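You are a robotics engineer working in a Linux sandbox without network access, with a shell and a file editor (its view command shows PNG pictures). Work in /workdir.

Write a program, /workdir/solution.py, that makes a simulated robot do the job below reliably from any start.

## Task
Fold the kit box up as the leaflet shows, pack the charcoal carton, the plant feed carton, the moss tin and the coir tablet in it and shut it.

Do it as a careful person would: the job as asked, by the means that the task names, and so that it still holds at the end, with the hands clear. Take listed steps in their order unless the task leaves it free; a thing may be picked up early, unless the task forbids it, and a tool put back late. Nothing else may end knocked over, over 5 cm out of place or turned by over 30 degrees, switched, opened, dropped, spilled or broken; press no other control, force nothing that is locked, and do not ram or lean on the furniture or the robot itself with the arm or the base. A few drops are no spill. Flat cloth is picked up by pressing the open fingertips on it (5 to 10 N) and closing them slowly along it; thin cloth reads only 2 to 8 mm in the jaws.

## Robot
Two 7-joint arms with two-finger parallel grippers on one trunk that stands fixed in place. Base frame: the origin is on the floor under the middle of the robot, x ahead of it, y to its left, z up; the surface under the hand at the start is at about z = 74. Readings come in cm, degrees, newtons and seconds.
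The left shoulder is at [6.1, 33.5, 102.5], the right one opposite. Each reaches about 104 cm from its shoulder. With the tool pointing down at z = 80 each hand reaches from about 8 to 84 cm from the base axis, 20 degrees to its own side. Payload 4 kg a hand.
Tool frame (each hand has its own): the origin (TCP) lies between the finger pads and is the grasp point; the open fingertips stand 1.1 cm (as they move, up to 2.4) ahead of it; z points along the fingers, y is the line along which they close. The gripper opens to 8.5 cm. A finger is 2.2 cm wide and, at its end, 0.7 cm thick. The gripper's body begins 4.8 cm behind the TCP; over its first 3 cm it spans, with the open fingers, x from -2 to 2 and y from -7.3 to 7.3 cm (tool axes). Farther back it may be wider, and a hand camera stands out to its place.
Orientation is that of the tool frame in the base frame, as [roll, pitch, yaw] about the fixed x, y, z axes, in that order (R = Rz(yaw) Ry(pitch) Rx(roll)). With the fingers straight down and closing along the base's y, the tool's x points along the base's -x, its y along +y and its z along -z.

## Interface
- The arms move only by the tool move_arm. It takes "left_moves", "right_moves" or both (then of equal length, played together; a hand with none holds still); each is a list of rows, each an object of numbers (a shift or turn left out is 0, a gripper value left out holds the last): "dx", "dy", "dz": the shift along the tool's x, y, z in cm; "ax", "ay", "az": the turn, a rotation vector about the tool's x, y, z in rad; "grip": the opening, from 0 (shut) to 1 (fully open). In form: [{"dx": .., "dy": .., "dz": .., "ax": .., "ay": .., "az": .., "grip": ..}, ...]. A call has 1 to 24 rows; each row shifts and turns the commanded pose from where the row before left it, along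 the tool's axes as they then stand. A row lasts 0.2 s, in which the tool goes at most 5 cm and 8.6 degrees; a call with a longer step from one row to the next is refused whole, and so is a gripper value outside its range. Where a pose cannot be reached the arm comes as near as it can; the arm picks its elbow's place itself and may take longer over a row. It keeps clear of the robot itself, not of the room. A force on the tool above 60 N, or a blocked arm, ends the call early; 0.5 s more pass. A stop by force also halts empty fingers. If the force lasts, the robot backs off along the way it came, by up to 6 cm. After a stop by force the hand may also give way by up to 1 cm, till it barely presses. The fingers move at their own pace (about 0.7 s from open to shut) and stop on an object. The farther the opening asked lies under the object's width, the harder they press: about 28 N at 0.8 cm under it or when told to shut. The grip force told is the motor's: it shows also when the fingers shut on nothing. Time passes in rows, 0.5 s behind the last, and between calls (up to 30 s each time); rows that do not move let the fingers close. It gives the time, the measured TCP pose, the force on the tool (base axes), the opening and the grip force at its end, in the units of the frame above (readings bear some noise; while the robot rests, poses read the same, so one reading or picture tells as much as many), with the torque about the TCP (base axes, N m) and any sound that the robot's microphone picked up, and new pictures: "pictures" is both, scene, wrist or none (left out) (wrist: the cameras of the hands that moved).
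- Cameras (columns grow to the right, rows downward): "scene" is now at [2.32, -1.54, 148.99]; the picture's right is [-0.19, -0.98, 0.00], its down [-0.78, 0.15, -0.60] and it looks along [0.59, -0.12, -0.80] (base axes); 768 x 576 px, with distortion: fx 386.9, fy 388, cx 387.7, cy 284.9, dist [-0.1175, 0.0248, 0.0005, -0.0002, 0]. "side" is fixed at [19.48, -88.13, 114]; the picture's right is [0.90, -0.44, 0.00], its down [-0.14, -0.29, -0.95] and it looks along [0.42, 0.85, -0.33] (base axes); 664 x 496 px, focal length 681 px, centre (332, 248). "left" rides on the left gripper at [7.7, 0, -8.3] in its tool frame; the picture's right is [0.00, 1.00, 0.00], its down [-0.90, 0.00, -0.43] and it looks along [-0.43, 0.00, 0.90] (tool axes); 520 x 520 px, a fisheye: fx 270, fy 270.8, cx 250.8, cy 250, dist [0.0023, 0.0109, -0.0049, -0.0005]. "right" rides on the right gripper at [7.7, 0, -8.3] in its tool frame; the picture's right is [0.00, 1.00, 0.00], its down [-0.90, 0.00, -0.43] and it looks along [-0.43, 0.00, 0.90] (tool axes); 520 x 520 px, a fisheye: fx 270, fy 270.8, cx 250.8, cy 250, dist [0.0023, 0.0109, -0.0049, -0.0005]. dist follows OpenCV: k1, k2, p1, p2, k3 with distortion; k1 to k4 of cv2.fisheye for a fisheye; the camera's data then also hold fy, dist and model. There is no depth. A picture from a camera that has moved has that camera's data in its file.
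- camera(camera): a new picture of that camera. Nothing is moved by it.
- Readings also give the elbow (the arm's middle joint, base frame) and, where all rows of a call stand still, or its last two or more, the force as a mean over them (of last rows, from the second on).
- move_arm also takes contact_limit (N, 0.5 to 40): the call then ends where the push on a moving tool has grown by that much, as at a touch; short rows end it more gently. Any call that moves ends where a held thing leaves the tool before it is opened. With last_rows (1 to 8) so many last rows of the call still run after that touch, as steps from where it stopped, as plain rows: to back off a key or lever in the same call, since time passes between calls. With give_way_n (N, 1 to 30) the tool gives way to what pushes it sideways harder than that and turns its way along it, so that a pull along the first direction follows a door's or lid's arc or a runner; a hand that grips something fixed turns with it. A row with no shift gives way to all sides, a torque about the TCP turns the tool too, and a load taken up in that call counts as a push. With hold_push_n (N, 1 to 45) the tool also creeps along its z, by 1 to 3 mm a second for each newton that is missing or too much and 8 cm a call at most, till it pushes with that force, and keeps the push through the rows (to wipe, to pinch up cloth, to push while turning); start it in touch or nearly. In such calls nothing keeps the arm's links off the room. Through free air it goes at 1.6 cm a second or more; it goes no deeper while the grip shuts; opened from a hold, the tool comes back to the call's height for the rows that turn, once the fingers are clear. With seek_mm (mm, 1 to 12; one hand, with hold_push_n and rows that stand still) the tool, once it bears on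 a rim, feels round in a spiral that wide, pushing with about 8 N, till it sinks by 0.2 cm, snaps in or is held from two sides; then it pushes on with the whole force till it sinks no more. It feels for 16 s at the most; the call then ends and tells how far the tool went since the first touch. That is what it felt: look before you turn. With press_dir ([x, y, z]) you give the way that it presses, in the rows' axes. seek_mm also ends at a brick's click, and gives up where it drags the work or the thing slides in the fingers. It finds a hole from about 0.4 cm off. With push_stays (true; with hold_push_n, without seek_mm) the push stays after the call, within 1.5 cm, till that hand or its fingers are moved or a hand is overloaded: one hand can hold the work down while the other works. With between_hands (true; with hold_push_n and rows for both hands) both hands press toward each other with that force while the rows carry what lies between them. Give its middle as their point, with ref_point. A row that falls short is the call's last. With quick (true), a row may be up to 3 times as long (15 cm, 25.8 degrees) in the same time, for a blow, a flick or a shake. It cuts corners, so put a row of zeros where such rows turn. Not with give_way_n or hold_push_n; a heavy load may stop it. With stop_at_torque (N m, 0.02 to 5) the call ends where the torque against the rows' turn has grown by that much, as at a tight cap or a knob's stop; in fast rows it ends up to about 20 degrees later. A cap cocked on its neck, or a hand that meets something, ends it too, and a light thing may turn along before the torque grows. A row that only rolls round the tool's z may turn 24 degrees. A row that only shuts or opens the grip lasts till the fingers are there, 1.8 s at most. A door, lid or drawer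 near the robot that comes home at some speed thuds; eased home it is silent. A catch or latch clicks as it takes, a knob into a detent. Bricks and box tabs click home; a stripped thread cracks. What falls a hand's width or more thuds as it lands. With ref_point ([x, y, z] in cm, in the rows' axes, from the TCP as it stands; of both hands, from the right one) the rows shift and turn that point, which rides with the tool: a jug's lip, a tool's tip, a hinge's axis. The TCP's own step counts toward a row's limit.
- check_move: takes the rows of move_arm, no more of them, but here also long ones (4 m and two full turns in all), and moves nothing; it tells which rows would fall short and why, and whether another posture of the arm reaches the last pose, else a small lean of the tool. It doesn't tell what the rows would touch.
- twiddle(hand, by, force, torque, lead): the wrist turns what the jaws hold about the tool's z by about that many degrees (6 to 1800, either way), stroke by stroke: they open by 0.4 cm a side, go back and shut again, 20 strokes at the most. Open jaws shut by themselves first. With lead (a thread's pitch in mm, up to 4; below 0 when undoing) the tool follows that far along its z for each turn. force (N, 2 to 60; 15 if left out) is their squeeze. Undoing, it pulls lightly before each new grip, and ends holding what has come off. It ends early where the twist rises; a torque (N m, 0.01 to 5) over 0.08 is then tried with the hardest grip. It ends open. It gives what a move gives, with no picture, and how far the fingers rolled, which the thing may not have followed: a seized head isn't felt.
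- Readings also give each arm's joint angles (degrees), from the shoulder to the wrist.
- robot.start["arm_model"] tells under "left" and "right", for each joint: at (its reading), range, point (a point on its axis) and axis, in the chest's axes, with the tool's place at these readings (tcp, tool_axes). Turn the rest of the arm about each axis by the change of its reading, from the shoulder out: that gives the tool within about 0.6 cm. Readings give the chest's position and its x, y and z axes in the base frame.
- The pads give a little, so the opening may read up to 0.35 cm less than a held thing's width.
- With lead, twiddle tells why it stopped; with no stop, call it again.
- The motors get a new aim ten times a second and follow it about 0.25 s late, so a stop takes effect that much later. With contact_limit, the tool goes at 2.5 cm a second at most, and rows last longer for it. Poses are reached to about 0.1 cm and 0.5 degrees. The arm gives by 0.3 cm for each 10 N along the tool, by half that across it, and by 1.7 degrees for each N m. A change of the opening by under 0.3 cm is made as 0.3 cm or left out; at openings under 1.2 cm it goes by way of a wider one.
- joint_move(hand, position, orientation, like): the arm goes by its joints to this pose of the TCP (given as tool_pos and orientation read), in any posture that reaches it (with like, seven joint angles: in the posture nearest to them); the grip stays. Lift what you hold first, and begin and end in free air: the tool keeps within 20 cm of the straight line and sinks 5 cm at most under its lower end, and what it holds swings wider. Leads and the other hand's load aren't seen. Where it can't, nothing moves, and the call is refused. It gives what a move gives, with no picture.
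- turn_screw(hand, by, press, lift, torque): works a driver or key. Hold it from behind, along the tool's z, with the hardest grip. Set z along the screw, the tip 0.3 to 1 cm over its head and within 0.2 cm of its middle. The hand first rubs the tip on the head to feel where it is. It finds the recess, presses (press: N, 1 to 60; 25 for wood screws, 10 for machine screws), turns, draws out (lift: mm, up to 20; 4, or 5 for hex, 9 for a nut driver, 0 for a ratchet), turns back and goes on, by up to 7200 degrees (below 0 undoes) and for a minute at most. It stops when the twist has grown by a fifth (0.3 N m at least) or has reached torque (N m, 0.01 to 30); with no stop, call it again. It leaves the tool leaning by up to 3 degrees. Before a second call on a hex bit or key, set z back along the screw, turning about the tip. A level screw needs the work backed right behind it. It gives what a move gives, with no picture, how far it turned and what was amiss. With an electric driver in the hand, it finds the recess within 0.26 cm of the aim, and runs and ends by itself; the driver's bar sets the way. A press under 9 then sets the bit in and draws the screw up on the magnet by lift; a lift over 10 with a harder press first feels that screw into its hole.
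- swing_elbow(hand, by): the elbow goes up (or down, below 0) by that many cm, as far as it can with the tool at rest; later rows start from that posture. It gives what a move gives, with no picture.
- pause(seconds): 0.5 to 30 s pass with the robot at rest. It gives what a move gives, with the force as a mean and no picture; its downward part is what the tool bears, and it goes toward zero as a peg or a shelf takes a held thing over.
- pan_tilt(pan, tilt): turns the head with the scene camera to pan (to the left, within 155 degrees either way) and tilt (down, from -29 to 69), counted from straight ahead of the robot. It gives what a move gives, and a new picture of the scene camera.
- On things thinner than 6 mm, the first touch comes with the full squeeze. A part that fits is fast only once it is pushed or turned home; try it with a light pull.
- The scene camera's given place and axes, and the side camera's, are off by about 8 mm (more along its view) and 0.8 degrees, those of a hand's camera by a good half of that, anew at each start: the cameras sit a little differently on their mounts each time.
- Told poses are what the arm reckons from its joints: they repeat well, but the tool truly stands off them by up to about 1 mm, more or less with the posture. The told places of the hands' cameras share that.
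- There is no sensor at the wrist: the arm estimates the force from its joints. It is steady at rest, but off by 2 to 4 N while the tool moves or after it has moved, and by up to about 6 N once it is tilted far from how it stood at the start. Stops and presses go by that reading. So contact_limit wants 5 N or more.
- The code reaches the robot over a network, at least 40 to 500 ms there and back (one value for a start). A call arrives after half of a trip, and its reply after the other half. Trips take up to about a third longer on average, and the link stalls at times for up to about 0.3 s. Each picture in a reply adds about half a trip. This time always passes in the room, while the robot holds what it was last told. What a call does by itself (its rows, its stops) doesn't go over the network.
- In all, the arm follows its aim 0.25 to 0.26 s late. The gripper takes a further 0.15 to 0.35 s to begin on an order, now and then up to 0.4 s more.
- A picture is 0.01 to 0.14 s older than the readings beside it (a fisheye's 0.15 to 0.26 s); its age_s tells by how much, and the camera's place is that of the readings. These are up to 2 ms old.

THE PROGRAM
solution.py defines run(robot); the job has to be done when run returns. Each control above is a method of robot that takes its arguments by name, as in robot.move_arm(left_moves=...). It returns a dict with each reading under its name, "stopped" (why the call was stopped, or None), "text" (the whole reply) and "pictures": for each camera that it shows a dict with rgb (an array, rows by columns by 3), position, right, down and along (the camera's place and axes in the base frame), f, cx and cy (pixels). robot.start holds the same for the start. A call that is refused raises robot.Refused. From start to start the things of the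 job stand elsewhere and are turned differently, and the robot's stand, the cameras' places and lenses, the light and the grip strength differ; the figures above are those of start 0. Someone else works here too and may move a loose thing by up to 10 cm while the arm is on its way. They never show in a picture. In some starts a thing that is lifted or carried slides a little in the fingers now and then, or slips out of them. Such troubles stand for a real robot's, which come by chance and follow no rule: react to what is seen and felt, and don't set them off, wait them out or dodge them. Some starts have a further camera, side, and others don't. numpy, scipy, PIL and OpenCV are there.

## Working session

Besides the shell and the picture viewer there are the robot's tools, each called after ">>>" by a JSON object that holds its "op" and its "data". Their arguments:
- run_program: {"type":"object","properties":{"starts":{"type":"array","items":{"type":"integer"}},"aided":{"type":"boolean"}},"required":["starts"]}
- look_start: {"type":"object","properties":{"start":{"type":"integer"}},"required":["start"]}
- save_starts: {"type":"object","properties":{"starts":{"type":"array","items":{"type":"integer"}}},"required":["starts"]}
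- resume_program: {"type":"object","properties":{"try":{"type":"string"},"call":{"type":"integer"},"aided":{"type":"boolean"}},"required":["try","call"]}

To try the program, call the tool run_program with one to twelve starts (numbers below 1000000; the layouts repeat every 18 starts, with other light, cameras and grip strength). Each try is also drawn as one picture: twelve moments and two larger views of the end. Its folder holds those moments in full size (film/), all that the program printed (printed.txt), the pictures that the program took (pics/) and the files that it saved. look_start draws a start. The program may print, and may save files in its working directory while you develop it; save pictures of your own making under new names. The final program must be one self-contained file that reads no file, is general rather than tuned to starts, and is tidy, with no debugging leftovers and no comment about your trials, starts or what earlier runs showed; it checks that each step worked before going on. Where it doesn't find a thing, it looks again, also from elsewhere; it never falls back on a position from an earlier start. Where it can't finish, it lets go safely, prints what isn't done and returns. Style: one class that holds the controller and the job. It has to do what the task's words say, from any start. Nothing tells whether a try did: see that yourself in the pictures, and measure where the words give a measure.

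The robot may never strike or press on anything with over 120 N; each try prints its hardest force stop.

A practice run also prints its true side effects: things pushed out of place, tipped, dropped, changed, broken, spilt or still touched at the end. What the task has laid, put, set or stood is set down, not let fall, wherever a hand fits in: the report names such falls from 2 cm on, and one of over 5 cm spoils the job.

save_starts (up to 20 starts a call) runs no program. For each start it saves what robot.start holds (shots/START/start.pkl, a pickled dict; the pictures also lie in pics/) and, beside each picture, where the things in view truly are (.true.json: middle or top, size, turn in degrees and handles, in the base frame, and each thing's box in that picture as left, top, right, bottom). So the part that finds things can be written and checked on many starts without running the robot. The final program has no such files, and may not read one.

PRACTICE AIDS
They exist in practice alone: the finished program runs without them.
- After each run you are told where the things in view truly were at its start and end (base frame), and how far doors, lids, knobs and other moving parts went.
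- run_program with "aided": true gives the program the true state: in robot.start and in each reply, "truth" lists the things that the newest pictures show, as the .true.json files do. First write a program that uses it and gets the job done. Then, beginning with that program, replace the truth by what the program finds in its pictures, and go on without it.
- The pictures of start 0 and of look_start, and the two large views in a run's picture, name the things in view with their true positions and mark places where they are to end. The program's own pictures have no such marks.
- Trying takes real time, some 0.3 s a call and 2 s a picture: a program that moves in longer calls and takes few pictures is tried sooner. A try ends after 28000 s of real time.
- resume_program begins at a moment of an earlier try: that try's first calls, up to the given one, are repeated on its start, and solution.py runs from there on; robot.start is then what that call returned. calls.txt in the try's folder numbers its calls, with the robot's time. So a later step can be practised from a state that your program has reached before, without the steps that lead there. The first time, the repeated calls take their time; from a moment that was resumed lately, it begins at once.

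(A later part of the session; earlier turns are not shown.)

```bash
cd /workdir; ls runs | tail -4; for s in 9 27 45 17; do echo == $s; ./lg 021_start$s | grep -A1 -E "PARAM|finger|s back|lift|raise|B over|V 135|V 165|squeeze|s open|ear off|click" | grep -v -E "^--|s : |pre:|s back|ear off|s lift|s raise" | sed -E 's/Fl\[[^]]*\]//; s/box.*//' | cut -c1-130; done
```

```text
021_start17
021_start27
021_start45
021_start9
== 9
PARAM 156 2.6
   finger 159
       RBE=-41 RFE=-41 RS=94 
   finger 162
       LBE=-42 LFE=-42 LS=94 RBE=-41 RFE=-41 RS=94 
       LBE=-42 LFE=84 LS=86 RBE=-41 RFE=-41 RS=94 
       LBE=-42 LFE=84 LS=86 RBE=-41 RFE=85 RS=86 
       LBE=-42 LFE=84 LS=86 RBE=85 RFE=85 RS=86 
       LBE=85 LFE=84 LS=87 RBE=85 RFE=85 RS=86 
       FW=18 LBE=85 LFE=84 LS=87 RBE=85 RFE=85 RS=86 WT=2 
       FW=35 IW=3 LBE=85 LFE=84 LS=87 RBE=85 RFE=85 RS=86 WT=4 
       FW=85 IW=6 LBE=85 LFE=89 LS=86 RBE=85 RFE=89 RS=86 WT=7 
218s B over:  R [-0.94, -6.67, 4.21] w5.6 e0.30/0 Fr[0, -2, 6] | stops so far: 1, the hardest at 60 N
       FW=90 IW=12 LBE=85 LFE=92 LS=87 RBE=84 RFE=92 RS=86 WT=62 
222s V 135:  R [-0.95, -6.88, 2.99] w3.6 e0.48/1 Fr[-2, 1, 5] | stops so far: 1, the hardest at 60 N
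       FW=88 IW=35 LBE=85 LFE=90 LS=90 RBE=84 RFE=90 RS=90 WT=97 
225s V 165:  R [-0.93, -7.35, 2.57] w2.0 e0.73/1 Fr[-2, 3, 7] | stops so far: 1, the hardest at 60 N
       FW=89 IW=62 LBE=84 LFE=90 LS=90 RBE=84 RFE=90 RS=90 WT=97 
228s squeeze:  R [-0.91, -7.64, 2.65] w1.8 e0.95/1 Fr[-4, 5, 8] | stops so far: 1, the hardest at 60 N
       FW=89 IW=64 LBE=84 LFE=90 LS=90 RBE=84 RFE=90 RS=90 WT=96 
232s open:  R [-0.92, -7.61, 2.8] w3.0 e1.02/2 Fr[-3, 1, 2] | stops so far: 1, the hardest at 60 N
       FW=88 IW=54 LBE=84 LFE=90 LS=90 RBE=84 RFE=90 RS=90 WT=92 
== 27
PARAM 152 2.6
   finger 151
       RBE=-33 RFE=-33 RS=92 
   finger 151
       LBE=-30 LFE=-30 LS=91 RBE=-33 RFE=-33 RS=92 
       LBE=-30 LFE=84 LS=85 RBE=-33 RFE=-33 RS=92 
       LBE=-30 LFE=84 LS=85 RBE=-33 RFE=84 RS=84 
       LBE=-30 LFE=84 LS=85 RBE=84 RFE=84 RS=86 
       LBE=85 LFE=84 LS=85 RBE=84 RFE=84 RS=86 
       FW=20 LBE=85 LFE=84 LS=85 RBE=84 RFE=84 RS=86 
       FW=37 LBE=85 LFE=84 LS=85 RBE=84 RFE=84 RS=86 WT=2 
       FW=86 IW=6 LBE=85 LFE=89 LS=85 RBE=84 RFE=89 RS=86 WT=6 
234s B over:  R [-0.99, -6.9, 4.16] w5.7 e0.20/1 Fr[0, -2, 4]
       FW=91 IW=13 LBE=85 LFE=97 LS=86 RBE=84 RFE=97 RS=86 WT=67 
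239s V 135:  R [-0.98, -6.99, 2.8] w3.6 e0.29/0 Fr[-2, 1, 3]
       FW=90 IW=26 LBE=85 LFE=91 LS=90 RBE=84 RFE=91 RS=90 WT=98 
243s V 165:  R [-1.03, -7.81, 2.28] w2.0 e0.22/0 Fr[1, 0, 4]
       FW=89 IW=62 LBE=85 LFE=90 LS=90 RBE=84 RFE=90 RS=90 WT=97 
246s squeeze:  R [-1.04, -7.85, 2.35] w2.0 e0.59/1 Fr[-1, 4, 5]
       FW=89 IW=63 LBE=85 LFE=90 LS=90 RBE=84 RFE=90 RS=90 WT=96 
252s open:  R [-1.07, -7.8, 2.58] w3.0 e0.73/1 Fr[0, 0, 1]
       FW=88 IW=54 LBE=85 LFE=90 LS=90 RBE=84 RFE=90 RS=90 WT=93 
== 45
PARAM 148 2.2
   finger 147
       RBE=-12 RFE=-12 RS=87 
   finger 148
       LBE=-9 LFE=-9 LS=85 RBE=-12 RFE=-12 RS=86 
       LBE=-9 LFE=84 LS=83 RBE=-12 RFE=-12 RS=86 
       LBE=-9 LFE=84 LS=83 RBE=-12 RFE=85 RS=87 
       LBE=-9 LFE=84 LS=83 RBE=84 RFE=85 RS=82 
       LBE=84 LFE=84 LS=83 RBE=84 RFE=85 RS=82 
       FW=18 LBE=84 LFE=84 LS=83 RBE=84 RFE=85 RS=82 WT=2 
       FW=37 LBE=84 LFE=84 LS=83 RBE=84 RFE=85 RS=82 WT=2 
       FW=84 IW=6 LBE=84 LFE=88 LS=82 RBE=84 RFE=88 RS=82 WT=6 
246s B over:  R [-0.96, -6.84, 4.46] w5.7 e0.49/1 Fr[-1, -5, 11]
       FW=92 IW=14 LBE=84 LFE=107 LS=82 RBE=84 RFE=108 RS=82 WT=59 
251s V 135:  R [-0.97, -6.8, 4.5] w4.0 e1.84/2 Fr[-5, -4, 26]
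       FW=91 IW=71 LBE=84 LFE=102 LS=84 RBE=84 RFE=103 RS=84 WT=34 
256s V 165:  R [-0.99, -7.75, 2.13] w1.9 e0.17/1 Fr[1, 4, 0]
       FW=89 IW=104 LBE=84 LFE=90 LS=87 RBE=84 RFE=90 RS=87 WT=58 
262s squeeze:  R [-1.0, -8.2, 1.94] w0.9 e0.14/0 Fr[-2, 4, 2]
       FW=90 IW=119 LBE=84 LFE=90 LS=88 RBE=84 RFE=90 RS=88 WT=61 
267s open:  R [-0.97, -8.28, 2.09] w3.0 e0.09/0 Fr[-1, 3, 1]
       FW=89 IW=109 LBE=84 LFE=90 LS=88 RBE=84 RFE=90 RS=88 WT=53 
== 17
PARAM 155 2.3
   finger 156
       
   finger 155
       
       
       
       
       
       FW=17 WT=3 
       FW=35 IW=3 WT=4 
       FW=85 IW=6 WT=7 
230s B over:  R [-0.89, -6.81, 3.93] w5.5 e0.11/0 Fr[0, 0, 3] | stops so far: 1, the hardest at 60 N
       FW=123 IW=2 WT=3 
235s V 135:  R [-0.89, -7.26, 2.6] w3.5 e0.11/0 Fr[-1, 0, 2] | stops so far: 1, the hardest at 60 N
       FW=137 
238s V 165:  R [-0.84, -7.97, 2.08] w1.9 e0.16/0 Fr[1, -1, 2] | stops so far: 1, the hardest at 60 N
       FW=136 
242s squeeze:  R [-0.94, -8.39, 1.95] w0.0 e0.09/0 Fr[-1, -1, 0] | stops so far: 1, the hardest at 60 N
       FW=120 
247s open:  R [-0.82, -8.39, 2.0] w3.0 e0.18/0 Fr[0, -1, 1] | stops so far: 1, the hardest at 60 N
       FW=138 
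```

```bash
cd /workdir && cat base.py && cat steps.py && cat e3.py
```

```text
import numpy as np
from scipy.spatial.transform import Rotation as Rot
LOG=open('log.txt','w')
def say(*a): print(*a,file=LOG,flush=True)
UP=np.array([0,0,1.])
def unit(v):
    v=np.asarray(v,float); return v/np.linalg.norm(v)
def tip_ahead(w):
    return 1.1+np.sqrt(5.75**2-(3.7-(8.54-w)/2)**2)-4.4
def frame(x,z=(0,0,-1)):
    z=unit(z); x=np.asarray(x,float); x=unit(x-z*(x@z))
    return np.column_stack([x,np.cross(z,x),z])
def rot(axis,deg):
    return Rot.from_rotvec(unit(axis)*np.radians(deg)).as_matrix()
def split(R,h):
    z=R[:,2]; ax=np.cross(-UP,z); n=np.linalg.norm(ax)
    t=ax/n*np.arctan2(n,-z[2]) if n>1e-9 else np.zeros(3)
    x=Rot.from_rotvec(-t).apply(R[:,0]); lo=140 if h=='left' else -135
    return np.array([*np.degrees(t[:2]),(np.degrees(np.arctan2(x[1],x[0]))-lo)%360+lo])
def join(v):
    return Rot.from_rotvec(np.radians([v[0],v[1],0])).as_matrix()@rot(UP,v[2])@np.diag([1.,-1,-1])
class Dev:
    def __init__(s,robot):
        s.robot=robot; s.r=robot.start; s.cmd={}; s.grip={}; s.T={}
        for h in ('left','right'):
            s.sync(h); s.grip[h]=min(1,s.r[h+'_grip_width']/8.5)
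        s.note()
    def note(s):
        for t in s.r.get('truth') or []: s.T[t['name']]=t
    def meas(s,h):
        return np.array(s.r[h+'_tool_pos']),Rot.from_euler('xyz',s.r[h+'_orientation'],degrees=True).as_matrix()
    def sync(s,h): s.cmd[h]=s.meas(h)
    def setbox(s):
        T=s.T; b=T['kit box']; a=np.radians(b['yaw']); s.o=np.array(b['centre'][:2]+[74.0]); s.B=rot(UP,b['yaw'])
    def W(s,p): return s.o+s.B@np.asarray(p,float)
    def L(s,p): return s.B.T@(np.asarray(p,float)-s.o)
    def at(s,p,R,w=0,pt=(0,0,0)):
        R=s.B@R
        return s.W(p)-R@(np.array([0,0,tip_ahead(w)])+pt),R
    def low(s,p,R,w=0):
        h=abs(R[2,0])*1.1+abs(R[2,1])*(w/2+0.7)
        return s.at(np.array(p,float)+[0,0,h],R,w)
    def move(s,left=None,right=None,gl=None,gr=None,step=4.5,turn=8,tag='',pictures='none',**kw):
        way={h:(w if isinstance(w,list) else [w]) for h,w in (('left',left),('right',right)) if w is not None}
        for h,g in (('left',gl),('right',gr)):
            if g is not None:
                s.grip[h]=min(1,g/8.5); way.setdefault(h,[s.cmd[h]])
        n=max(len(w) for w in way.values())
        rows={h:[] for h in way}
        for i in range(n):
            goal={h:w[min(i,len(w)-1)] for h,w in way.items()}
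            A={h:split(s.cmd[h][1],h) for h in way}; Z={h:split(goal[h][1],h) for h in way}
            k=int(max(max(np.linalg.norm(goal[h][0]-s.cmd[h][0])/step,np.linalg.norm(Z[h]-A[h])/turn) for h in way))+1
            for h in way:
                p,R=s.cmd[h]; d=(goal[h][0]-p)/k
                for j in range(k):
                    Q=join(A[h]+(Z[h]-A[h])*(j+1)/k); a=Rot.from_matrix(R.T@Q).as_rotvec()
                    e=R.T@d; rows[h].append(dict(dx=e[0],dy=e[1],dz=e[2],ax=a[0],ay=a[1],az=a[2],grip=s.grip[h])); R=Q
                s.cmd[h]=goal[h]
        N=len(rows[h])
        for i in range(0,N,24):
            s.r=s.robot.move_arm(**{h+'_moves':rows[h][i:i+24] for h in way},pictures=pictures if i+24>=N else 'none',**kw)
            if s.r['stopped'] or 'out of reach' in s.r['text']: break
        s.note(); s.log(tag,way,pictures!='none')
        if 'out of reach' in s.r['text']:
            say(s.r['left_joint angles'],s.r['right_joint angles']); raise RuntimeError('reach')
        if s.r['stopped']:
            for h in way: s.sync(h)
        return s.r['stopped']
    def log(s,tag,hands,ang=False):
        r=s.r; t=f"{r['time']:.0f}s {tag}:"
        for h in ('left','right'):
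            p,R=s.meas(h); w=r[h+'_grip_width']; f=s.B.T@np.array(r[h+'_ft_force'])
            if h in hands:
                e=np.linalg.norm(p-s.cmd[h][0]); ea=np.degrees(Rot.from_matrix(R.T@s.cmd[h][1]).magnitude())
                t+=f" {h[0].upper()} {np.round(s.L(p+R[:,2]*tip_ahead(w)),2).tolist()} w{w:.1f} e{e:.2f}/{ea:.0f}"
            t+=f" F{h[0]}{np.round(f).astype(int).tolist()}"
        if r['stopped']: t+=' STOP '+str(r['stopped'])[:400]
        for l in r['text'].split('\n'):
            k=l.split(':')[0]
            if k not in s.robot.start['text'] and 'joints allow' not in k and 'mean force' not in k and 'still pressing' not in k and l!=r['stopped']: t+=' | '+l[:200]
        say(t)
        if ang: s.angles()
    def angles(s):
        tr=s.r.get('truth') or []
        short=lambda n:''.join(w[0] for w in n.split()[2:]).upper() if n!='kit box lid' else 'LID'
        say('      ',' '.join(f"{short(t['name'])}={t['now']:.0f}" for t in sorted(tr,key=lambda t:t['name']) if 'now' in t),*[f"box {np.round(s.L(t['centre']),1).tolist()} y{t['yaw']} t{t['tilt']}" for t in tr if t['name']=='kit box'])
    def hold(s,h,n=30,rows=6):
        p,R=s.cmd[h]; a=np.array([6.1,33.5 if h=='left' else -33.5,0])-p; a[2]=0
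        s.move(**{h:[s.cmd[h]]*rows},hold_push_n=n,push_stays=True,press_dir=(R.T@unit(0.35*unit(a)-UP)).tolist(),tag='hold')
        s.sync(h)
    def go(s,h,way,w=None,**kw):
        if w is not None: kw['g'+h[0]]=w
        return s.move(**{h:way},**kw)
    def tip(s,h):
        p,R=s.meas(h); return s.L(p+R[:,2]*tip_ahead(s.r[h+'_grip_width']))
    def F(s,h): return s.B.T@np.array(s.r[h+'_ft_force'])
    def pad(s,R,w,side):
        return np.array([0,np.sign(R[:,1]@side)*w/2,0])
    def point(s,h,pt):
        p,R=s.meas(h); return s.L(p+R@(np.array([0,0,tip_ahead(s.r[h+'_grip_width'])])+pt))
    def edger(s,hinge,out,R0,w=5):
        hinge=np.array([*hinge,0.]); out=np.array([*out,0.])
        R=rot(np.cross(UP,out),5)@R0; pt=s.pad(R,w,out)
        f=lambda r,z: s.at(hinge+out*r+z*UP,R,w,pt)
        def m(h):
            p=s.point(h,pt)-hinge; return p@out,p[2]
        return f,m,out
    def crack(s,h,f,m,out,L,top=34,N=15):
        s.go(h,[f(L+1,8),f(L+1,1)],w=5,tag='pre'); s.sync(h)
        z=-0.25
        s.go(h,[f(L+0.7,z)]*2,tag='low')
        if m(h)[1]<-0.12:
            z+=0.02-m(h)[1]; s.go(h,[f(L+0.7,z)]*2,tag='low')
        pre=0.8
        for k in range(3):
            s.go(h,[f(L-pre,z)]*3,step=0.6,tag='edge')
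            n=s.F(h)@out
            if n>N-2: break
            pre+=min(0.6,(N-n)/13)
        s.go(h,[f((L-pre)*np.cos(a),z+(L-pre*0.7)*np.sin(a)) for a in np.radians(np.linspace(4,top+4,10))],tag='crack',pictures='scene')
        r,z=m(h)
        s.go(h,[f(r+0.5,z),f(L+1.3,z),f(L+1.3,0.3)],tag='off',pictures='scene')
    def swing(s,h,f,m,L,a0):
        z0=L*np.sin(np.radians(a0))
        way=[f(L*np.cos(a)-0.4,0.3+max(0,L*np.sin(a)-z0-0.2)) for a in np.radians(np.arange(a0,61,7.5))]
        s.go(h,way+[f(1,L-1.55),f(0,L-1.35)],tag='swing')
    def over(s,h,f,m,a0,a1,rho=3.7,wait=0):
        def arc(a):
            a=np.radians(a); return rho*np.cos(a)+0.135*np.sin(a),0.14+rho*np.sin(a)-0.135*np.cos(a)
        s.go(h,[f(*arc(a)) for a in np.linspace(a0,a1,int((a1-a0)/10)+2)],tag='over')
        c=a1
        for k in range(4):
            r,z=m(h); now=np.degrees(np.arctan2(z-0.14,r))%360+np.degrees(0.135/rho)
            if now>a1-1.5: break
            c+=min(12,1.5*(a1-now)); p=np.array(arc(a1)); n=np.array([-np.sin(np.radians(a1)),np.cos(np.radians(a1))])
            s.go(h,[f(*(p+n*np.radians(c-a1)*rho))]*2,tag=f'over {a1} {now:.0f}',pictures='scene')
        say('   finger',round(now))
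        s.wait(wait)
        s.go(h,[f(*arc(a)) for a in np.linspace(a1,45,int((a1-45)/12)+2)],tag='back',pictures='scene')
    def wait(s,t):
        while t>0: s.r=s.robot.pause(seconds=min(t,30)); t-=30
    def plane(s,hinge,out,R0):
        hinge=np.array([*hinge,0.]); out=np.array([*out,0.])
        def f(r,z,tilt=5,w=5,finger=1):
            R=rot(np.cross(UP,out),tilt)@R0
            return s.at(hinge+out*r+z*UP,R,w,s.pad(R,w,out)*finger)
        return f
    def pin(s,h,u,v,lean=30,n=38):
        H=rot([1,0,0],lean if h=='right' else -lean)@frame([1,0,0])
        s.go(h,[s.low([u,v,9],H),s.low([u,v,0.4],H)],w=0,tag='pin'); s.hold(h,n)
    def unpin(s,h,to):
        p,R=s.cmd[h]; s.go(h,(p+7*UP,R),tag='unpin'); s.sync(h); s.go(h,to)
    def jaw(s,h,w,**kw): s.go(h,s.cmd[h],w=w,tag=kw.pop('tag','jaw'),**kw)
    def ear(s,h,su,sv,top=147,rho=4.3,z=3.0,wait=6):
        E=lambda a:np.array([-su*np.sin(np.radians(a)),sv*np.cos(np.radians(a)),0])
        mid=rot(UP,325 if h=='left' else 35)[:,0]; k=np.sign(mid@s.B@E(top/2))
        def f(a,z=z,w=0.6,u=8.2): return s.at(np.array([su*u,sv*8.31,z])+rho*E(a),frame(k*E(a)),w)
        s.go(h,f(-12,7.5,5),w=5,tag='ear pre'); s.sync(h)
        s.go(h,f(-12,z,5),tag='ear down'); s.go(h,[f(0)]*4,w=0.6,tag='fork',pictures='scene')
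        s.go(h,[f(a) for a in np.linspace(0,top,21)],tag='ear',pictures='scene'); s.wait(wait)
        s.go(h,[f(a) for a in np.linspace(top,85,10)],tag='ear back')
        s.go(h,[f(85,z,2)]*3+[f(85,7.5,2)],w=2,tag='ear off',pictures='scene')
    def push(s,h,way,n,dirn,**kw):
        s.go(h,way,hold_push_n=n,press_dir=(s.cmd[h][1].T@s.B@unit(dirn)).tolist(),**kw)
    def sidelift(s,h,su,sv,edge,rho,N=10,top=40):
        out=np.array([su,0,0.]); w=5; R0=frame([0,sv,0])
        def f(r,a=0,z=-0.15):
            R=rot([sv,0,0],0.35*a)@rot([0,su,0],5+a/8)@R0; b=np.radians(a)
            return s.at([su*r,sv*(8.65+rho*np.cos(b)),z+rho*np.sin(b)],R,w,s.pad(R,w,out))
        s.go(h,f(edge+1,0,8),w=w,tag='pre');s.go(h,f(edge+1,0,1),tag='pre'); s.sync(h)
        r=edge+0.7
        s.go(h,[f(r)]*2,tag='low')
        s.push(h,[f(r)]*9,N,-out,tag='edge')
        for A in (np.linspace(2,21,10),np.linspace(23,top,9)):
            s.push(h,[f(r,a) for a in A],N,-out,tag='lift',pictures='scene')
        s.go(h,[f(r,top)]*6+[f(r,top-12),f(r,top-20),f(r+3,top-20)],tag='off',pictures='scene'); s.sync(h)
        p,R=s.cmd[h]; s.go(h,(p+6*UP,R),tag='up')
def sides(d,top):
    P0=frame([0,1,0]); w=5
    d.move(left=d.low([8,10,20],P0),gl=w,gr=0,tag='pre');d.move(left=d.low([12,4,10],P0))
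    d.pin('right',0,-4)
    for sg in (1,-1):
        f,m,out=d.edger((8.14*sg,4),(sg,0),P0)
        d.crack('left',f,m,out,5.16)
        d.swing('left',f,m,5.16,12)
        d.over('left',f,m,60,top,wait=6)
        d.go('left',f(3,9))
def swap(d,h,u,v,**kw):
    o='left' if h=='right' else 'right'
    d.go(h,d.at([0,14 if h=='left' else -14,12],frame([1,0,0])),w=0)
    d.unpin(o,d.at([0,14 if o=='left' else -14,12],frame([1,0,0])))
    d.setbox(); d.pin(h,u,v,**kw)
def ears(d,top):
    swap(d,'left',0,2)
    for su in (-1,1): d.ear('right',su,-1,top)
    swap(d,'right',0,-3,lean=25)
    for su in (1,-1): d.ear('left',su,1,top)
def front(d,rho):
    swap(d,'left',0,-0.5)
    h='right'; R0=frame([1,0,0]); L=10.8
    g=d.plane((-1,-8.65),(0,-1),R0)
    P=lambda r,a:(r*np.cos(np.radians(a)),0.14+r*np.sin(np.radians(a)))
    d.sidelift(h,-1,-1,7.8,9.4); d.setbox()
    d.go(h,[g(L+1.5,10,35)]); d.sync(h)
    d.go(h,[g(L+1.5,0.6,35),g(L-0.6,0.6,35)]+[g(*P(L-min(1.8,0.6+a/25),a),35) for a in range(10,100,10)],tag='raise',pictures='scene')
    d.wait(2)
    d.go(h,[g(*P(L-1.8,a),35) for a in range(80,40,-15)]+[g(L+3,5,45)],tag='release',pictures='scene'); d.sync(h)
    def B(b,rho=3.3):
        e=lambda a:np.array([np.cos(np.radians(a)),np.sin(np.radians(a))])
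        return np.array([0,5.26])+0.68*e(90+b/2)+rho*e(90+b)+0.135*e(b)
    d.go(h,[g(L-1,7,45,5.5,-1)]+[g(*P(5.8+rho,a),45,5.5,-1) for a in range(46,91,11)],w=5.5,tag='B up',pictures='scene')
    d.go(h,[g(*B(b,rho+(3.3-rho)*b/90),45,5.5,-1) for b in range(0,91,10)],tag='B over',pictures='scene')
    A=np.array([0.2,1.96])
    for b in (105,120,135,150,165,180):
        k=B(b)-A; w=np.linalg.norm(k)
        for _ in range(2):
            if not d.go(h,g(*A,np.degrees(np.arctan2(k[1],-k[0])),w,1),w=w,tag=f'V {b}',pictures='scene'): break
    d.go(h,[d.cmd[h]]*4,w=0,tag='squeeze',pictures='both')
    d.wait(2)
    d.go(h,[d.cmd[h]]*4,w=3,tag='open',pictures='scene')
    p,R=d.cmd[h]; d.go(h,(p+8*UP,R),tag='up',pictures='both')
def run(robot):
    d=Dev(robot); d.setbox()
    rng=np.random.default_rng(int(robot.start['pictures']['scene']['f']*100))
    top=int(rng.integers(148,157)); rho=round(rng.uniform(2.2,3.3),1); say('PARAM',top,rho)
    sides(d,top); ears(d,147); front(d,rho)
```

```bash
cd /workdir && ls runs | tail -20 && ./lg 021_start27 | tail -70
```

```text
006_start13
007_start13
008_start13
009_start13
010_start13
011_start13
012_start13
013_start13
014_start9
015_start9
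016_start17
016_start9
017_start9
018_start9
019_start9
020_start9
021_start17
021_start27
021_start45
021_start9
136s ear off: Fl[2, -2, 41] R [3.95, -8.74, 7.44] w2.0 e0.08/0 Fr[0, 1, 1]
       LBE=-30 LFE=84 LS=85 RBE=-33 RFE=84 RS=84 box [-0.1, 0.1, 0.1] y0.0 t0
138s : Fl[2, -2, 41] R [0.1, -14.03, 11.89] w0.0 e0.15/0 Fr[-1, 1, 1]
139s unpin: L [-0.67, 2.12, 5.4] w0.0 e1.94/2 Fl[-1, 0, 1] Fr[-1, 0, 0]
141s : L [-0.01, 14.07, 11.9] w0.0 e0.12/0 Fl[1, -1, 0] Fr[-1, 0, 0]
143s pin: Fl[0, -2, 0] R [0.18, -2.97, 0.65] w0.0 e0.19/0 Fr[0, 1, 1]
145s hold: Fl[0, -2, 0] R [0.12, -3.04, 0.32] w0.0 e0.42/2 Fr[-2, 1, 39]
149s ear pre: L [9.07, 12.46, 7.47] w5.0 e0.07/0 Fl[0, 0, 2] Fr[-2, 1, 41]
150s ear down: L [9.09, 12.59, 3.02] w5.0 e0.07/1 Fl[-1, -1, 2] Fr[-2, 1, 40]
152s fork: L [8.18, 12.72, 3.02] w0.5 e0.11/0 Fl[1, -1, 1] Fr[-2, 1, 40]
       LFE=84 LS=85 RFE=84 RS=89 box [0.0, 0.0, 0.1] y0.0 t0
157s ear: L [5.85, 4.73, 3.01] w0.6 e0.04/0 Fl[0, -1, 1] Fr[-2, 1, 40]
       LBE=-30 LFE=84 LS=85 RBE=143 RFE=84 RS=86 box [0.0, 0.0, 0.1] y0.0 t0
166s ear back: L [3.93, 8.71, 3.07] w0.5 e0.07/0 Fl[0, -1, 1] Fr[-2, 1, 41]
168s ear off: L [3.95, 8.77, 7.61] w2.0 e0.14/0 Fl[-1, -2, 1] Fr[-2, 1, 40]
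       LBE=-30 LFE=84 LS=85 RBE=84 RFE=84 RS=86 box [0.0, 0.0, 0.1] y0.0 t0
172s ear pre: L [-9.08, 12.62, 7.62] w5.0 e0.16/0 Fl[1, 0, 0] Fr[-2, 1, 40]
173s ear down: L [-9.06, 12.59, 2.93] w5.0 e0.10/0 Fl[-1, -1, 2] Fr[-2, 1, 40]
175s fork: L [-8.18, 12.65, 2.97] w0.6 e0.05/0 Fl[0, -2, 0] Fr[-2, 1, 40]
       LFE=84 LS=87 RFE=84 RS=86 box [0.0, 0.0, 0.1] y0.0 t0
180s ear: L [-5.89, 4.72, 2.88] w0.6 e0.13/0 Fl[0, 0, 1] Fr[-1, 1, 40]
       LBE=144 LFE=84 LS=85 RBE=84 RFE=84 RS=86 box [0.0, 0.0, 0.1] y0.0 t0
190s ear back: L [-3.98, 8.76, 2.99] w0.6 e0.09/0 Fl[-1, -2, 1] Fr[-2, 1, 41]
192s ear off: L [-3.9, 8.75, 7.43] w2.0 e0.09/0 Fl[-2, -1, 1] Fr[-1, 1, 40]
       LBE=85 LFE=84 LS=85 RBE=84 RFE=84 RS=86 box [0.0, 0.0, 0.1] y0.0 t0
194s : L [-0.03, 14.06, 11.97] w0.0 e0.06/0 Fl[-2, -2, 2] Fr[-2, 1, 40]
195s unpin: Fl[-1, -1, 1] R [-0.45, -3.59, 4.5] w0.0 e2.88/2 Fr[-1, 0, 0]
196s : Fl[-2, 0, 1] R [0.02, -14.11, 12.05] w0.0 e0.12/0 Fr[0, 0, 0]
198s pin: L [0.02, -0.37, 0.66] w0.0 e0.15/0 Fl[0, -1, 2] Fr[2, 0, -1]
200s hold: L [-0.04, -0.4, 0.29] w0.0 e0.50/1 Fl[3, -2, 38] Fr[2, 0, -1]
203s pre: Fl[3, -2, 37] R [-6.33, -18.09, 8.27] w5.0 e0.07/0 Fr[0, 1, -1]
204s pre: Fl[3, -2, 38] R [-6.31, -18.13, 1.24] w5.0 e0.09/0 Fr[-1, 2, 2]
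206s low: Fl[3, -2, 38] R [-6.13, -18.06, 0.28] w5.1 e0.22/0 Fr[0, -2, 7]
208s edge: Fl[3, -2, 38] R [-5.09, -17.95, 0.22] w5.3 e0.97/1 Fr[-9, -1, 8]
211s lift: Fl[4, -2, 39] R [-4.8, -17.49, 3.26] w5.2 e1.29/1 Fr[-9, -2, -4]
       FW=20 LBE=85 LFE=84 LS=85 RBE=84 RFE=84 RS=86 box [0.0, 0.0, 0.1] y0.0 t0
214s lift: Fl[5, -2, 39] R [-4.79, -15.91, 6.09] w5.1 e1.31/1 Fr[-9, -3, -2]
       FW=37 LBE=85 LFE=84 LS=85 RBE=84 RFE=84 RS=86 WT=2 box [0.0, 0.0, 0.1] y0.0 t0
217s off: Fl[4, -1, 39] R [-6.5, -17.53, 3.35] w4.9 e2.52/0 Fr[0, 0, 2] STOP stopped in row 9 (right hand): the held thing left the tool; the commanded pose is now the me
       FW=16 LBE=85 LFE=84 LS=85 RBE=84 RFE=84 RS=86 box [0.0, 0.0, 0.1] y0.0 t0
218s up: Fl[4, -2, 40] R [-6.47, -17.56, 9.47] w4.9 e0.13/0 Fr[0, -1, -2]
221s : Fl[4, -2, 40] R [-0.94, -18.92, 11.41] w4.9 e0.07/0 Fr[-2, 0, 0]
224s raise: Fl[4, -2, 40] R [-0.97, -6.57, 10.68] w5.0 e0.12/0 Fr[0, 0, 0]
       FW=86 IW=6 LBE=85 LFE=89 LS=85 RBE=84 RFE=89 RS=86 WT=6 box [0.0, 0.0, 0.1] y0.0 t0
229s release: Fl[4, 0, 40] R [-1.06, -20.62, 6.89] w4.9 e0.15/0 Fr[0, 2, -1]
       FW=45 LBE=85 LFE=84 LS=85 RBE=84 RFE=84 RS=86 box [0.0, 0.0, 0.1] y0.0 t0
231s B up: Fl[4, -1, 39] R [-1.02, -10.62, 6.49] w5.5 e0.12/0 Fr[0, -3, -1]
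       FW=90 IW=3 LBE=85 LFE=90 LS=85 RBE=84 RFE=90 RS=85 WT=4 box [0.0, 0.0, 0.1] y0.0 t0
234s B over: Fl[4, -1, 40] R [-0.99, -6.9, 4.16] w5.7 e0.20/1 Fr[0, -2, 4]
       FW=91 IW=13 LBE=85 LFE=97 LS=86 RBE=84 RFE=97 RS=86 WT=67 box [0.0, 0.0, 0.1] y0.0 t0
236s V 105: Fl[4, -1, 39] R [-0.98, -6.89, 3.79] w5.2 e0.29/1 Fr[-1, -3, 5]
       FW=91 IW=16 LBE=85 LFE=98 LS=88 RBE=84 RFE=98 RS=88 WT=78 box [0.0, 0.0, 0.1] y0.0 t0
237s V 120: Fl[4, -1, 39] R [-0.97, -6.92, 3.14] w4.3 e0.15/0 Fr[0, -1, 4]
       FW=91 IW=21 LBE=85 LFE=93 LS=89 RBE=84 RFE=93 RS=89 WT=90 box [0.0, 0.0, 0.1] y0.0 t0
239s V 135: Fl[4, -1, 39] R [-0.98, -6.99, 2.8] w3.6 e0.29/0 Fr[-2, 1, 3]
       FW=90 IW=26 LBE=85 LFE=91 LS=90 RBE=84 RFE=91 RS=90 WT=98 box [0.0, 0.0, 0.1] y0.0 t0
240s V 150: Fl[3, -1, 40] R [-1.02, -7.35, 2.57] w2.8 e0.32/0 Fr[2, 0, -2] STOP stopped in row 1 (right hand): the held thing left the tool; the commanded pose is now the
       FW=90 IW=42 LBE=85 LFE=90 LS=90 RBE=84 RFE=90 RS=90 WT=98 box [0.0, 0.0, 0.1] y0.0 t0
242s V 150: Fl[4, -1, 40] R [-1.03, -7.41, 2.55] w2.8 e0.27/0 Fr[3, 1, -2] STOP stopped in row 1 (right hand): the held thing left the tool; the commanded pose is now the
       FW=88 IW=45 LBE=85 LFE=90 LS=90 RBE=84 RFE=90 RS=90 WT=96 box [0.0, 0.0, 0.1] y0.0 t0
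243s V 165: Fl[4, -1, 39] R [-1.03, -7.81, 2.28] w2.0 e0.22/0 Fr[1, 0, 4]
       FW=89 IW=62 LBE=85 LFE=90 LS=90 RBE=84 RFE=90 RS=90 WT=97 box [0.0, 0.0, 0.1] y0.0 t0
245s V 180: Fl[4, -1, 40] R [-1.04, -7.83, 2.35] w2.0 e0.59/1 Fr[0, 5, 6]
       FW=89 IW=62 LBE=85 LFE=90 LS=90 RBE=84 RFE=90 RS=90 WT=97 box [0.0, 0.0, 0.1] y0.0 t0
246s squeeze: Fl[4, -1, 39] R [-1.04, -7.85, 2.35] w2.0 e0.59/1 Fr[-1, 4, 5]
       FW=89 IW=63 LBE=85 LFE=90 LS=90 RBE=84 RFE=90 RS=90 WT=96 box [0.0, 0.0, 0.1] y0.0 t0
252s open: Fl[3, -1, 40] R [-1.07, -7.8, 2.58] w3.0 e0.73/1 Fr[0, 0, 1]
       FW=88 IW=54 LBE=85 LFE=90 LS=90 RBE=84 RFE=90 RS=90 WT=93 box [0.0, 0.0, 0.1] y0.0 t0
253s up: Fl[3, -1, 39] R [-1.0, -8.41, 10.07] w3.0 e0.07/0 Fr[0, 0, 0]
       FW=52 IW=36 LBE=85 LFE=88 LS=90 RBE=84 RFE=88 RS=90 WT=56 box [0.0, 0.0, 0.1] y0.0 t0
```

```bash
cd /workdir && tail -22 runs/021_start27/calls.txt | cut -c1-200; ls runs/021_start27/pics | tail -12; ./lg 021_start17 | head -40 | cut -c1-220; ./lg 021_start9 | grep -n "STOP" | cut -c1-260
```

```text
78 208.1 s move_arm
79 211.3 s move_arm
80 213.9 s move_arm
81 216.6 s move_arm
82 217.8 s move_arm
83 221.1 s move_arm
84 224.4 s move_arm
85 227.3 s pause
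86 229.0 s move_arm
87 231.1 s move_arm
88 233.9 s move_arm
89 235.5 s move_arm
90 237.1 s move_arm
91 238.6 s move_arm
92 240.2 s move_arm
93 241.8 s move_arm
94 243.3 s move_arm
95 244.9 s move_arm
96 246.5 s move_arm
97 249.5 s pause
98 251.8 s move_arm
99 253.2 s move_arm
111_scene.json
111_scene.png
112_right.json
112_right.png
112_scene.json
112_scene.png
114_scene.json
114_scene.png
115_right.json
115_right.png
115_scene.json
115_scene.png
PARAM 155 2.3
8s pre: L [7.95, 9.94, 20.27] w5.0 e0.09/0 Fl[0, 0, -1] R [-1.84, -31.84, 22.32] w0.0 e0.03/0 Fr[-1, 0, 0]
10s : L [11.97, 3.93, 10.21] w5.0 e0.13/0 Fl[-1, 0, 0] Fr[-1, 0, 0]
15s pin: Fl[0, 0, -1] R [0.07, -4.01, 0.79] w0.0 e0.09/0 Fr[-2, -1, 0]
17s hold: Fl[0, 0, -1] R [-0.03, -4.04, 0.33] w0.0 e0.47/2 Fr[0, 1, 36]
18s pre: L [11.76, 3.96, 1.25] w5.0 e0.06/0 Fl[0, 0, 1] Fr[1, 1, 40]
20s low: L [11.51, 3.93, 0.21] w5.0 e0.25/0 Fl[0, 1, 4] Fr[1, 1, 39]
21s edge: L [10.57, 3.97, 0.2] w5.2 e0.56/1 Fl[9, 0, 1] Fr[1, 1, 39]
23s edge: L [10.41, 4.13, 0.15] w5.0 e0.82/1 Fl[-1, 1, 0] Fr[-1, -1, 4] STOP stopped in row 3 (right hand): the force on the tool passed its limit at 60 N (the readings a
24s edge: L [9.41, 4.1, 0.22] w5.1 e0.49/1 Fl[6, 2, 0] Fr[-3, -1, 5] | stops so far: 1, the hardest at 60 N
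27s crack: L [7.79, 3.95, 2.11] w5.0 e0.04/0 Fl[1, 0, -1] Fr[-3, 0, 6] | stops so far: 1, the hardest at 60 N
       box [-2.0, -0.2, 0.1] y11.0 t0
28s off: L [12.24, 3.91, 0.51] w5.0 e0.16/0 Fl[-1, 1, 0] Fr[-2, 0, 5] | stops so far: 1, the hardest at 60 N
       box [-2.0, -0.2, 0.1] y11.0 t0
31s swing: L [5.69, 3.91, 4.06] w5.0 e0.09/0 Fl[1, 0, -1] Fr[-2, 0, 5] | stops so far: 1, the hardest at 60 N
34s over: L [2.38, 3.91, 1.97] w5.0 e0.12/0 Fl[0, 0, 0] Fr[-2, 0, 5] | stops so far: 1, the hardest at 60 N
   finger 156
44s back: L [8.44, 3.95, 2.82] w5.0 e0.11/0 Fl[-2, 1, 0] Fr[-2, 0, 5] | stops so far: 1, the hardest at 60 N
       box [-2.0, -0.2, 0.1] y11.0 t0
45s : L [8.77, 4.0, 9.2] w5.0 e0.12/0 Fl[0, 0, -2] Fr[-2, 0, 5] | stops so far: 1, the hardest at 60 N
47s pre: L [-11.83, 3.96, 1.13] w5.0 e0.11/0 Fl[1, 1, 0] Fr[-2, 1, 5] | stops so far: 1, the hardest at 60 N
48s low: L [-11.53, 3.94, 0.37] w5.1 e0.40/1 Fl[-1, 0, 9] Fr[-2, 0, 6] | stops so far: 1, the hardest at 60 N
50s edge: L [-10.39, 3.98, 0.39] w5.2 e0.52/1 Fl[-8, 0, 11] Fr[-1, 1, 5] | stops so far: 1, the hardest at 60 N
52s edge: L [-9.77, 3.98, 0.41] w5.2 e0.50/1 Fl[-8, 0, 10] Fr[0, 1, 5] | stops so far: 1, the hardest at 60 N
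53s edge: L [-9.21, 3.99, 0.42] w5.2 e0.52/1 Fl[-7, 0, 10] Fr[0, 1, 5] | stops so far: 1, the hardest at 60 N
56s crack: L [-7.6, 3.99, 2.13] w5.0 e0.14/0 Fl[0, 1, -1] Fr[-1, 1, 5] | stops so far: 1, the hardest at 60 N
       box [-1.8, -0.3, 0.1] y11.0 t0
57s off: L [-12.0, 3.96, 0.55] w5.0 e0.11/0 Fl[-1, 1, -1] Fr[-1, 1, 5] | stops so far: 1, the hardest at 60 N
       box [-1.8, -0.3, 0.1] y11.0 t0
60s swing: L [-5.52, 3.97, 4.08] w5.0 e0.14/0 Fl[-1, 1, -1] Fr[-1, 1, 5] | stops so far: 1, the hardest at 60 N
62s over: L [-2.25, 3.99, 2.06] w5.0 e0.11/0 Fl[-1, 0, 0] Fr[-1, 1, 5] | stops so far: 1, the hardest at 60 N
   finger 155
72s back: L [-8.34, 4.02, 2.93] w5.0 e0.06/0 Fl[0, 0, -1] Fr[-1, 1, 5] | stops so far: 1, the hardest at 60 N
       box [-1.9, -0.2, 0.1] y11.0 t0
73s : L [-8.55, 4.02, 9.3] w5.0 e0.13/0 Fl[0, 1, -1] Fr[-1, 1, 5] | stops so far: 1, the hardest at 60 N
77s : L [0.14, 14.06, 11.99] w0.0 e0.17/0 Fl[0, 1, 0] Fr[-2, 0, 6] | stops so far: 1, the hardest at 60 N
78s unpin: Fl[0, 1, 0] R [-0.06, -4.1, 7.32] w0.0 e0.07/0 Fr[-2, 0, 0] | stops so far: 1, the hardest at 60 N
79s : Fl[0, 1, 0] R [-0.05, -14.0, 12.03] w0.0 e0.05/0 Fr[-1, 1, 0] | stops so far: 1, the hardest at 60 N
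81s pin: L [0.06, 1.93, 0.76] w0.0 e0.10/1 Fl[-1, -1, 0] Fr[0, 1, 1] | stops so far: 1, the hardest at 60 N
83s hold: L [-0.02, 2.07, 0.3] w0.0 e0.49/1 Fl[1, -6, 39] Fr[0, 1, 1] | stops so far: 1, the hardest at 60 N
103:202s off: Fl[2, -2, 41] R [-5.47, -17.45, 3.43] w5.0 e3.56/1 Fr[0, -1, -2] STOP stopped in row 9 (right hand): the held thing left the tool; the commanded pose is now the
111:215s B up: Fl[-3, 2, 5] R [-0.92, -18.15, 4.72] w5.5 e7.80/0 Fr[-1, -3, 1] STOP stopped in row 3 (right hand): the force on the tool passed its limit at 60 N (the reading
```

```bash
cd /workdir && python3 -c "
from PIL import Image
a=Image.open('runs/021_start27/pics/112_right.png');b=Image.open('runs/021_start27/pics/115_right.png')
c=Image.new('RGB',(1040,520));c.paste(a,(0,0));c.paste(b,(520,0));c.save('tmp/v.png')"; grep -n "60 N" runs/021_start9/printed.txt | head -3 | cut -c1-500
```

```text
(no output)
```

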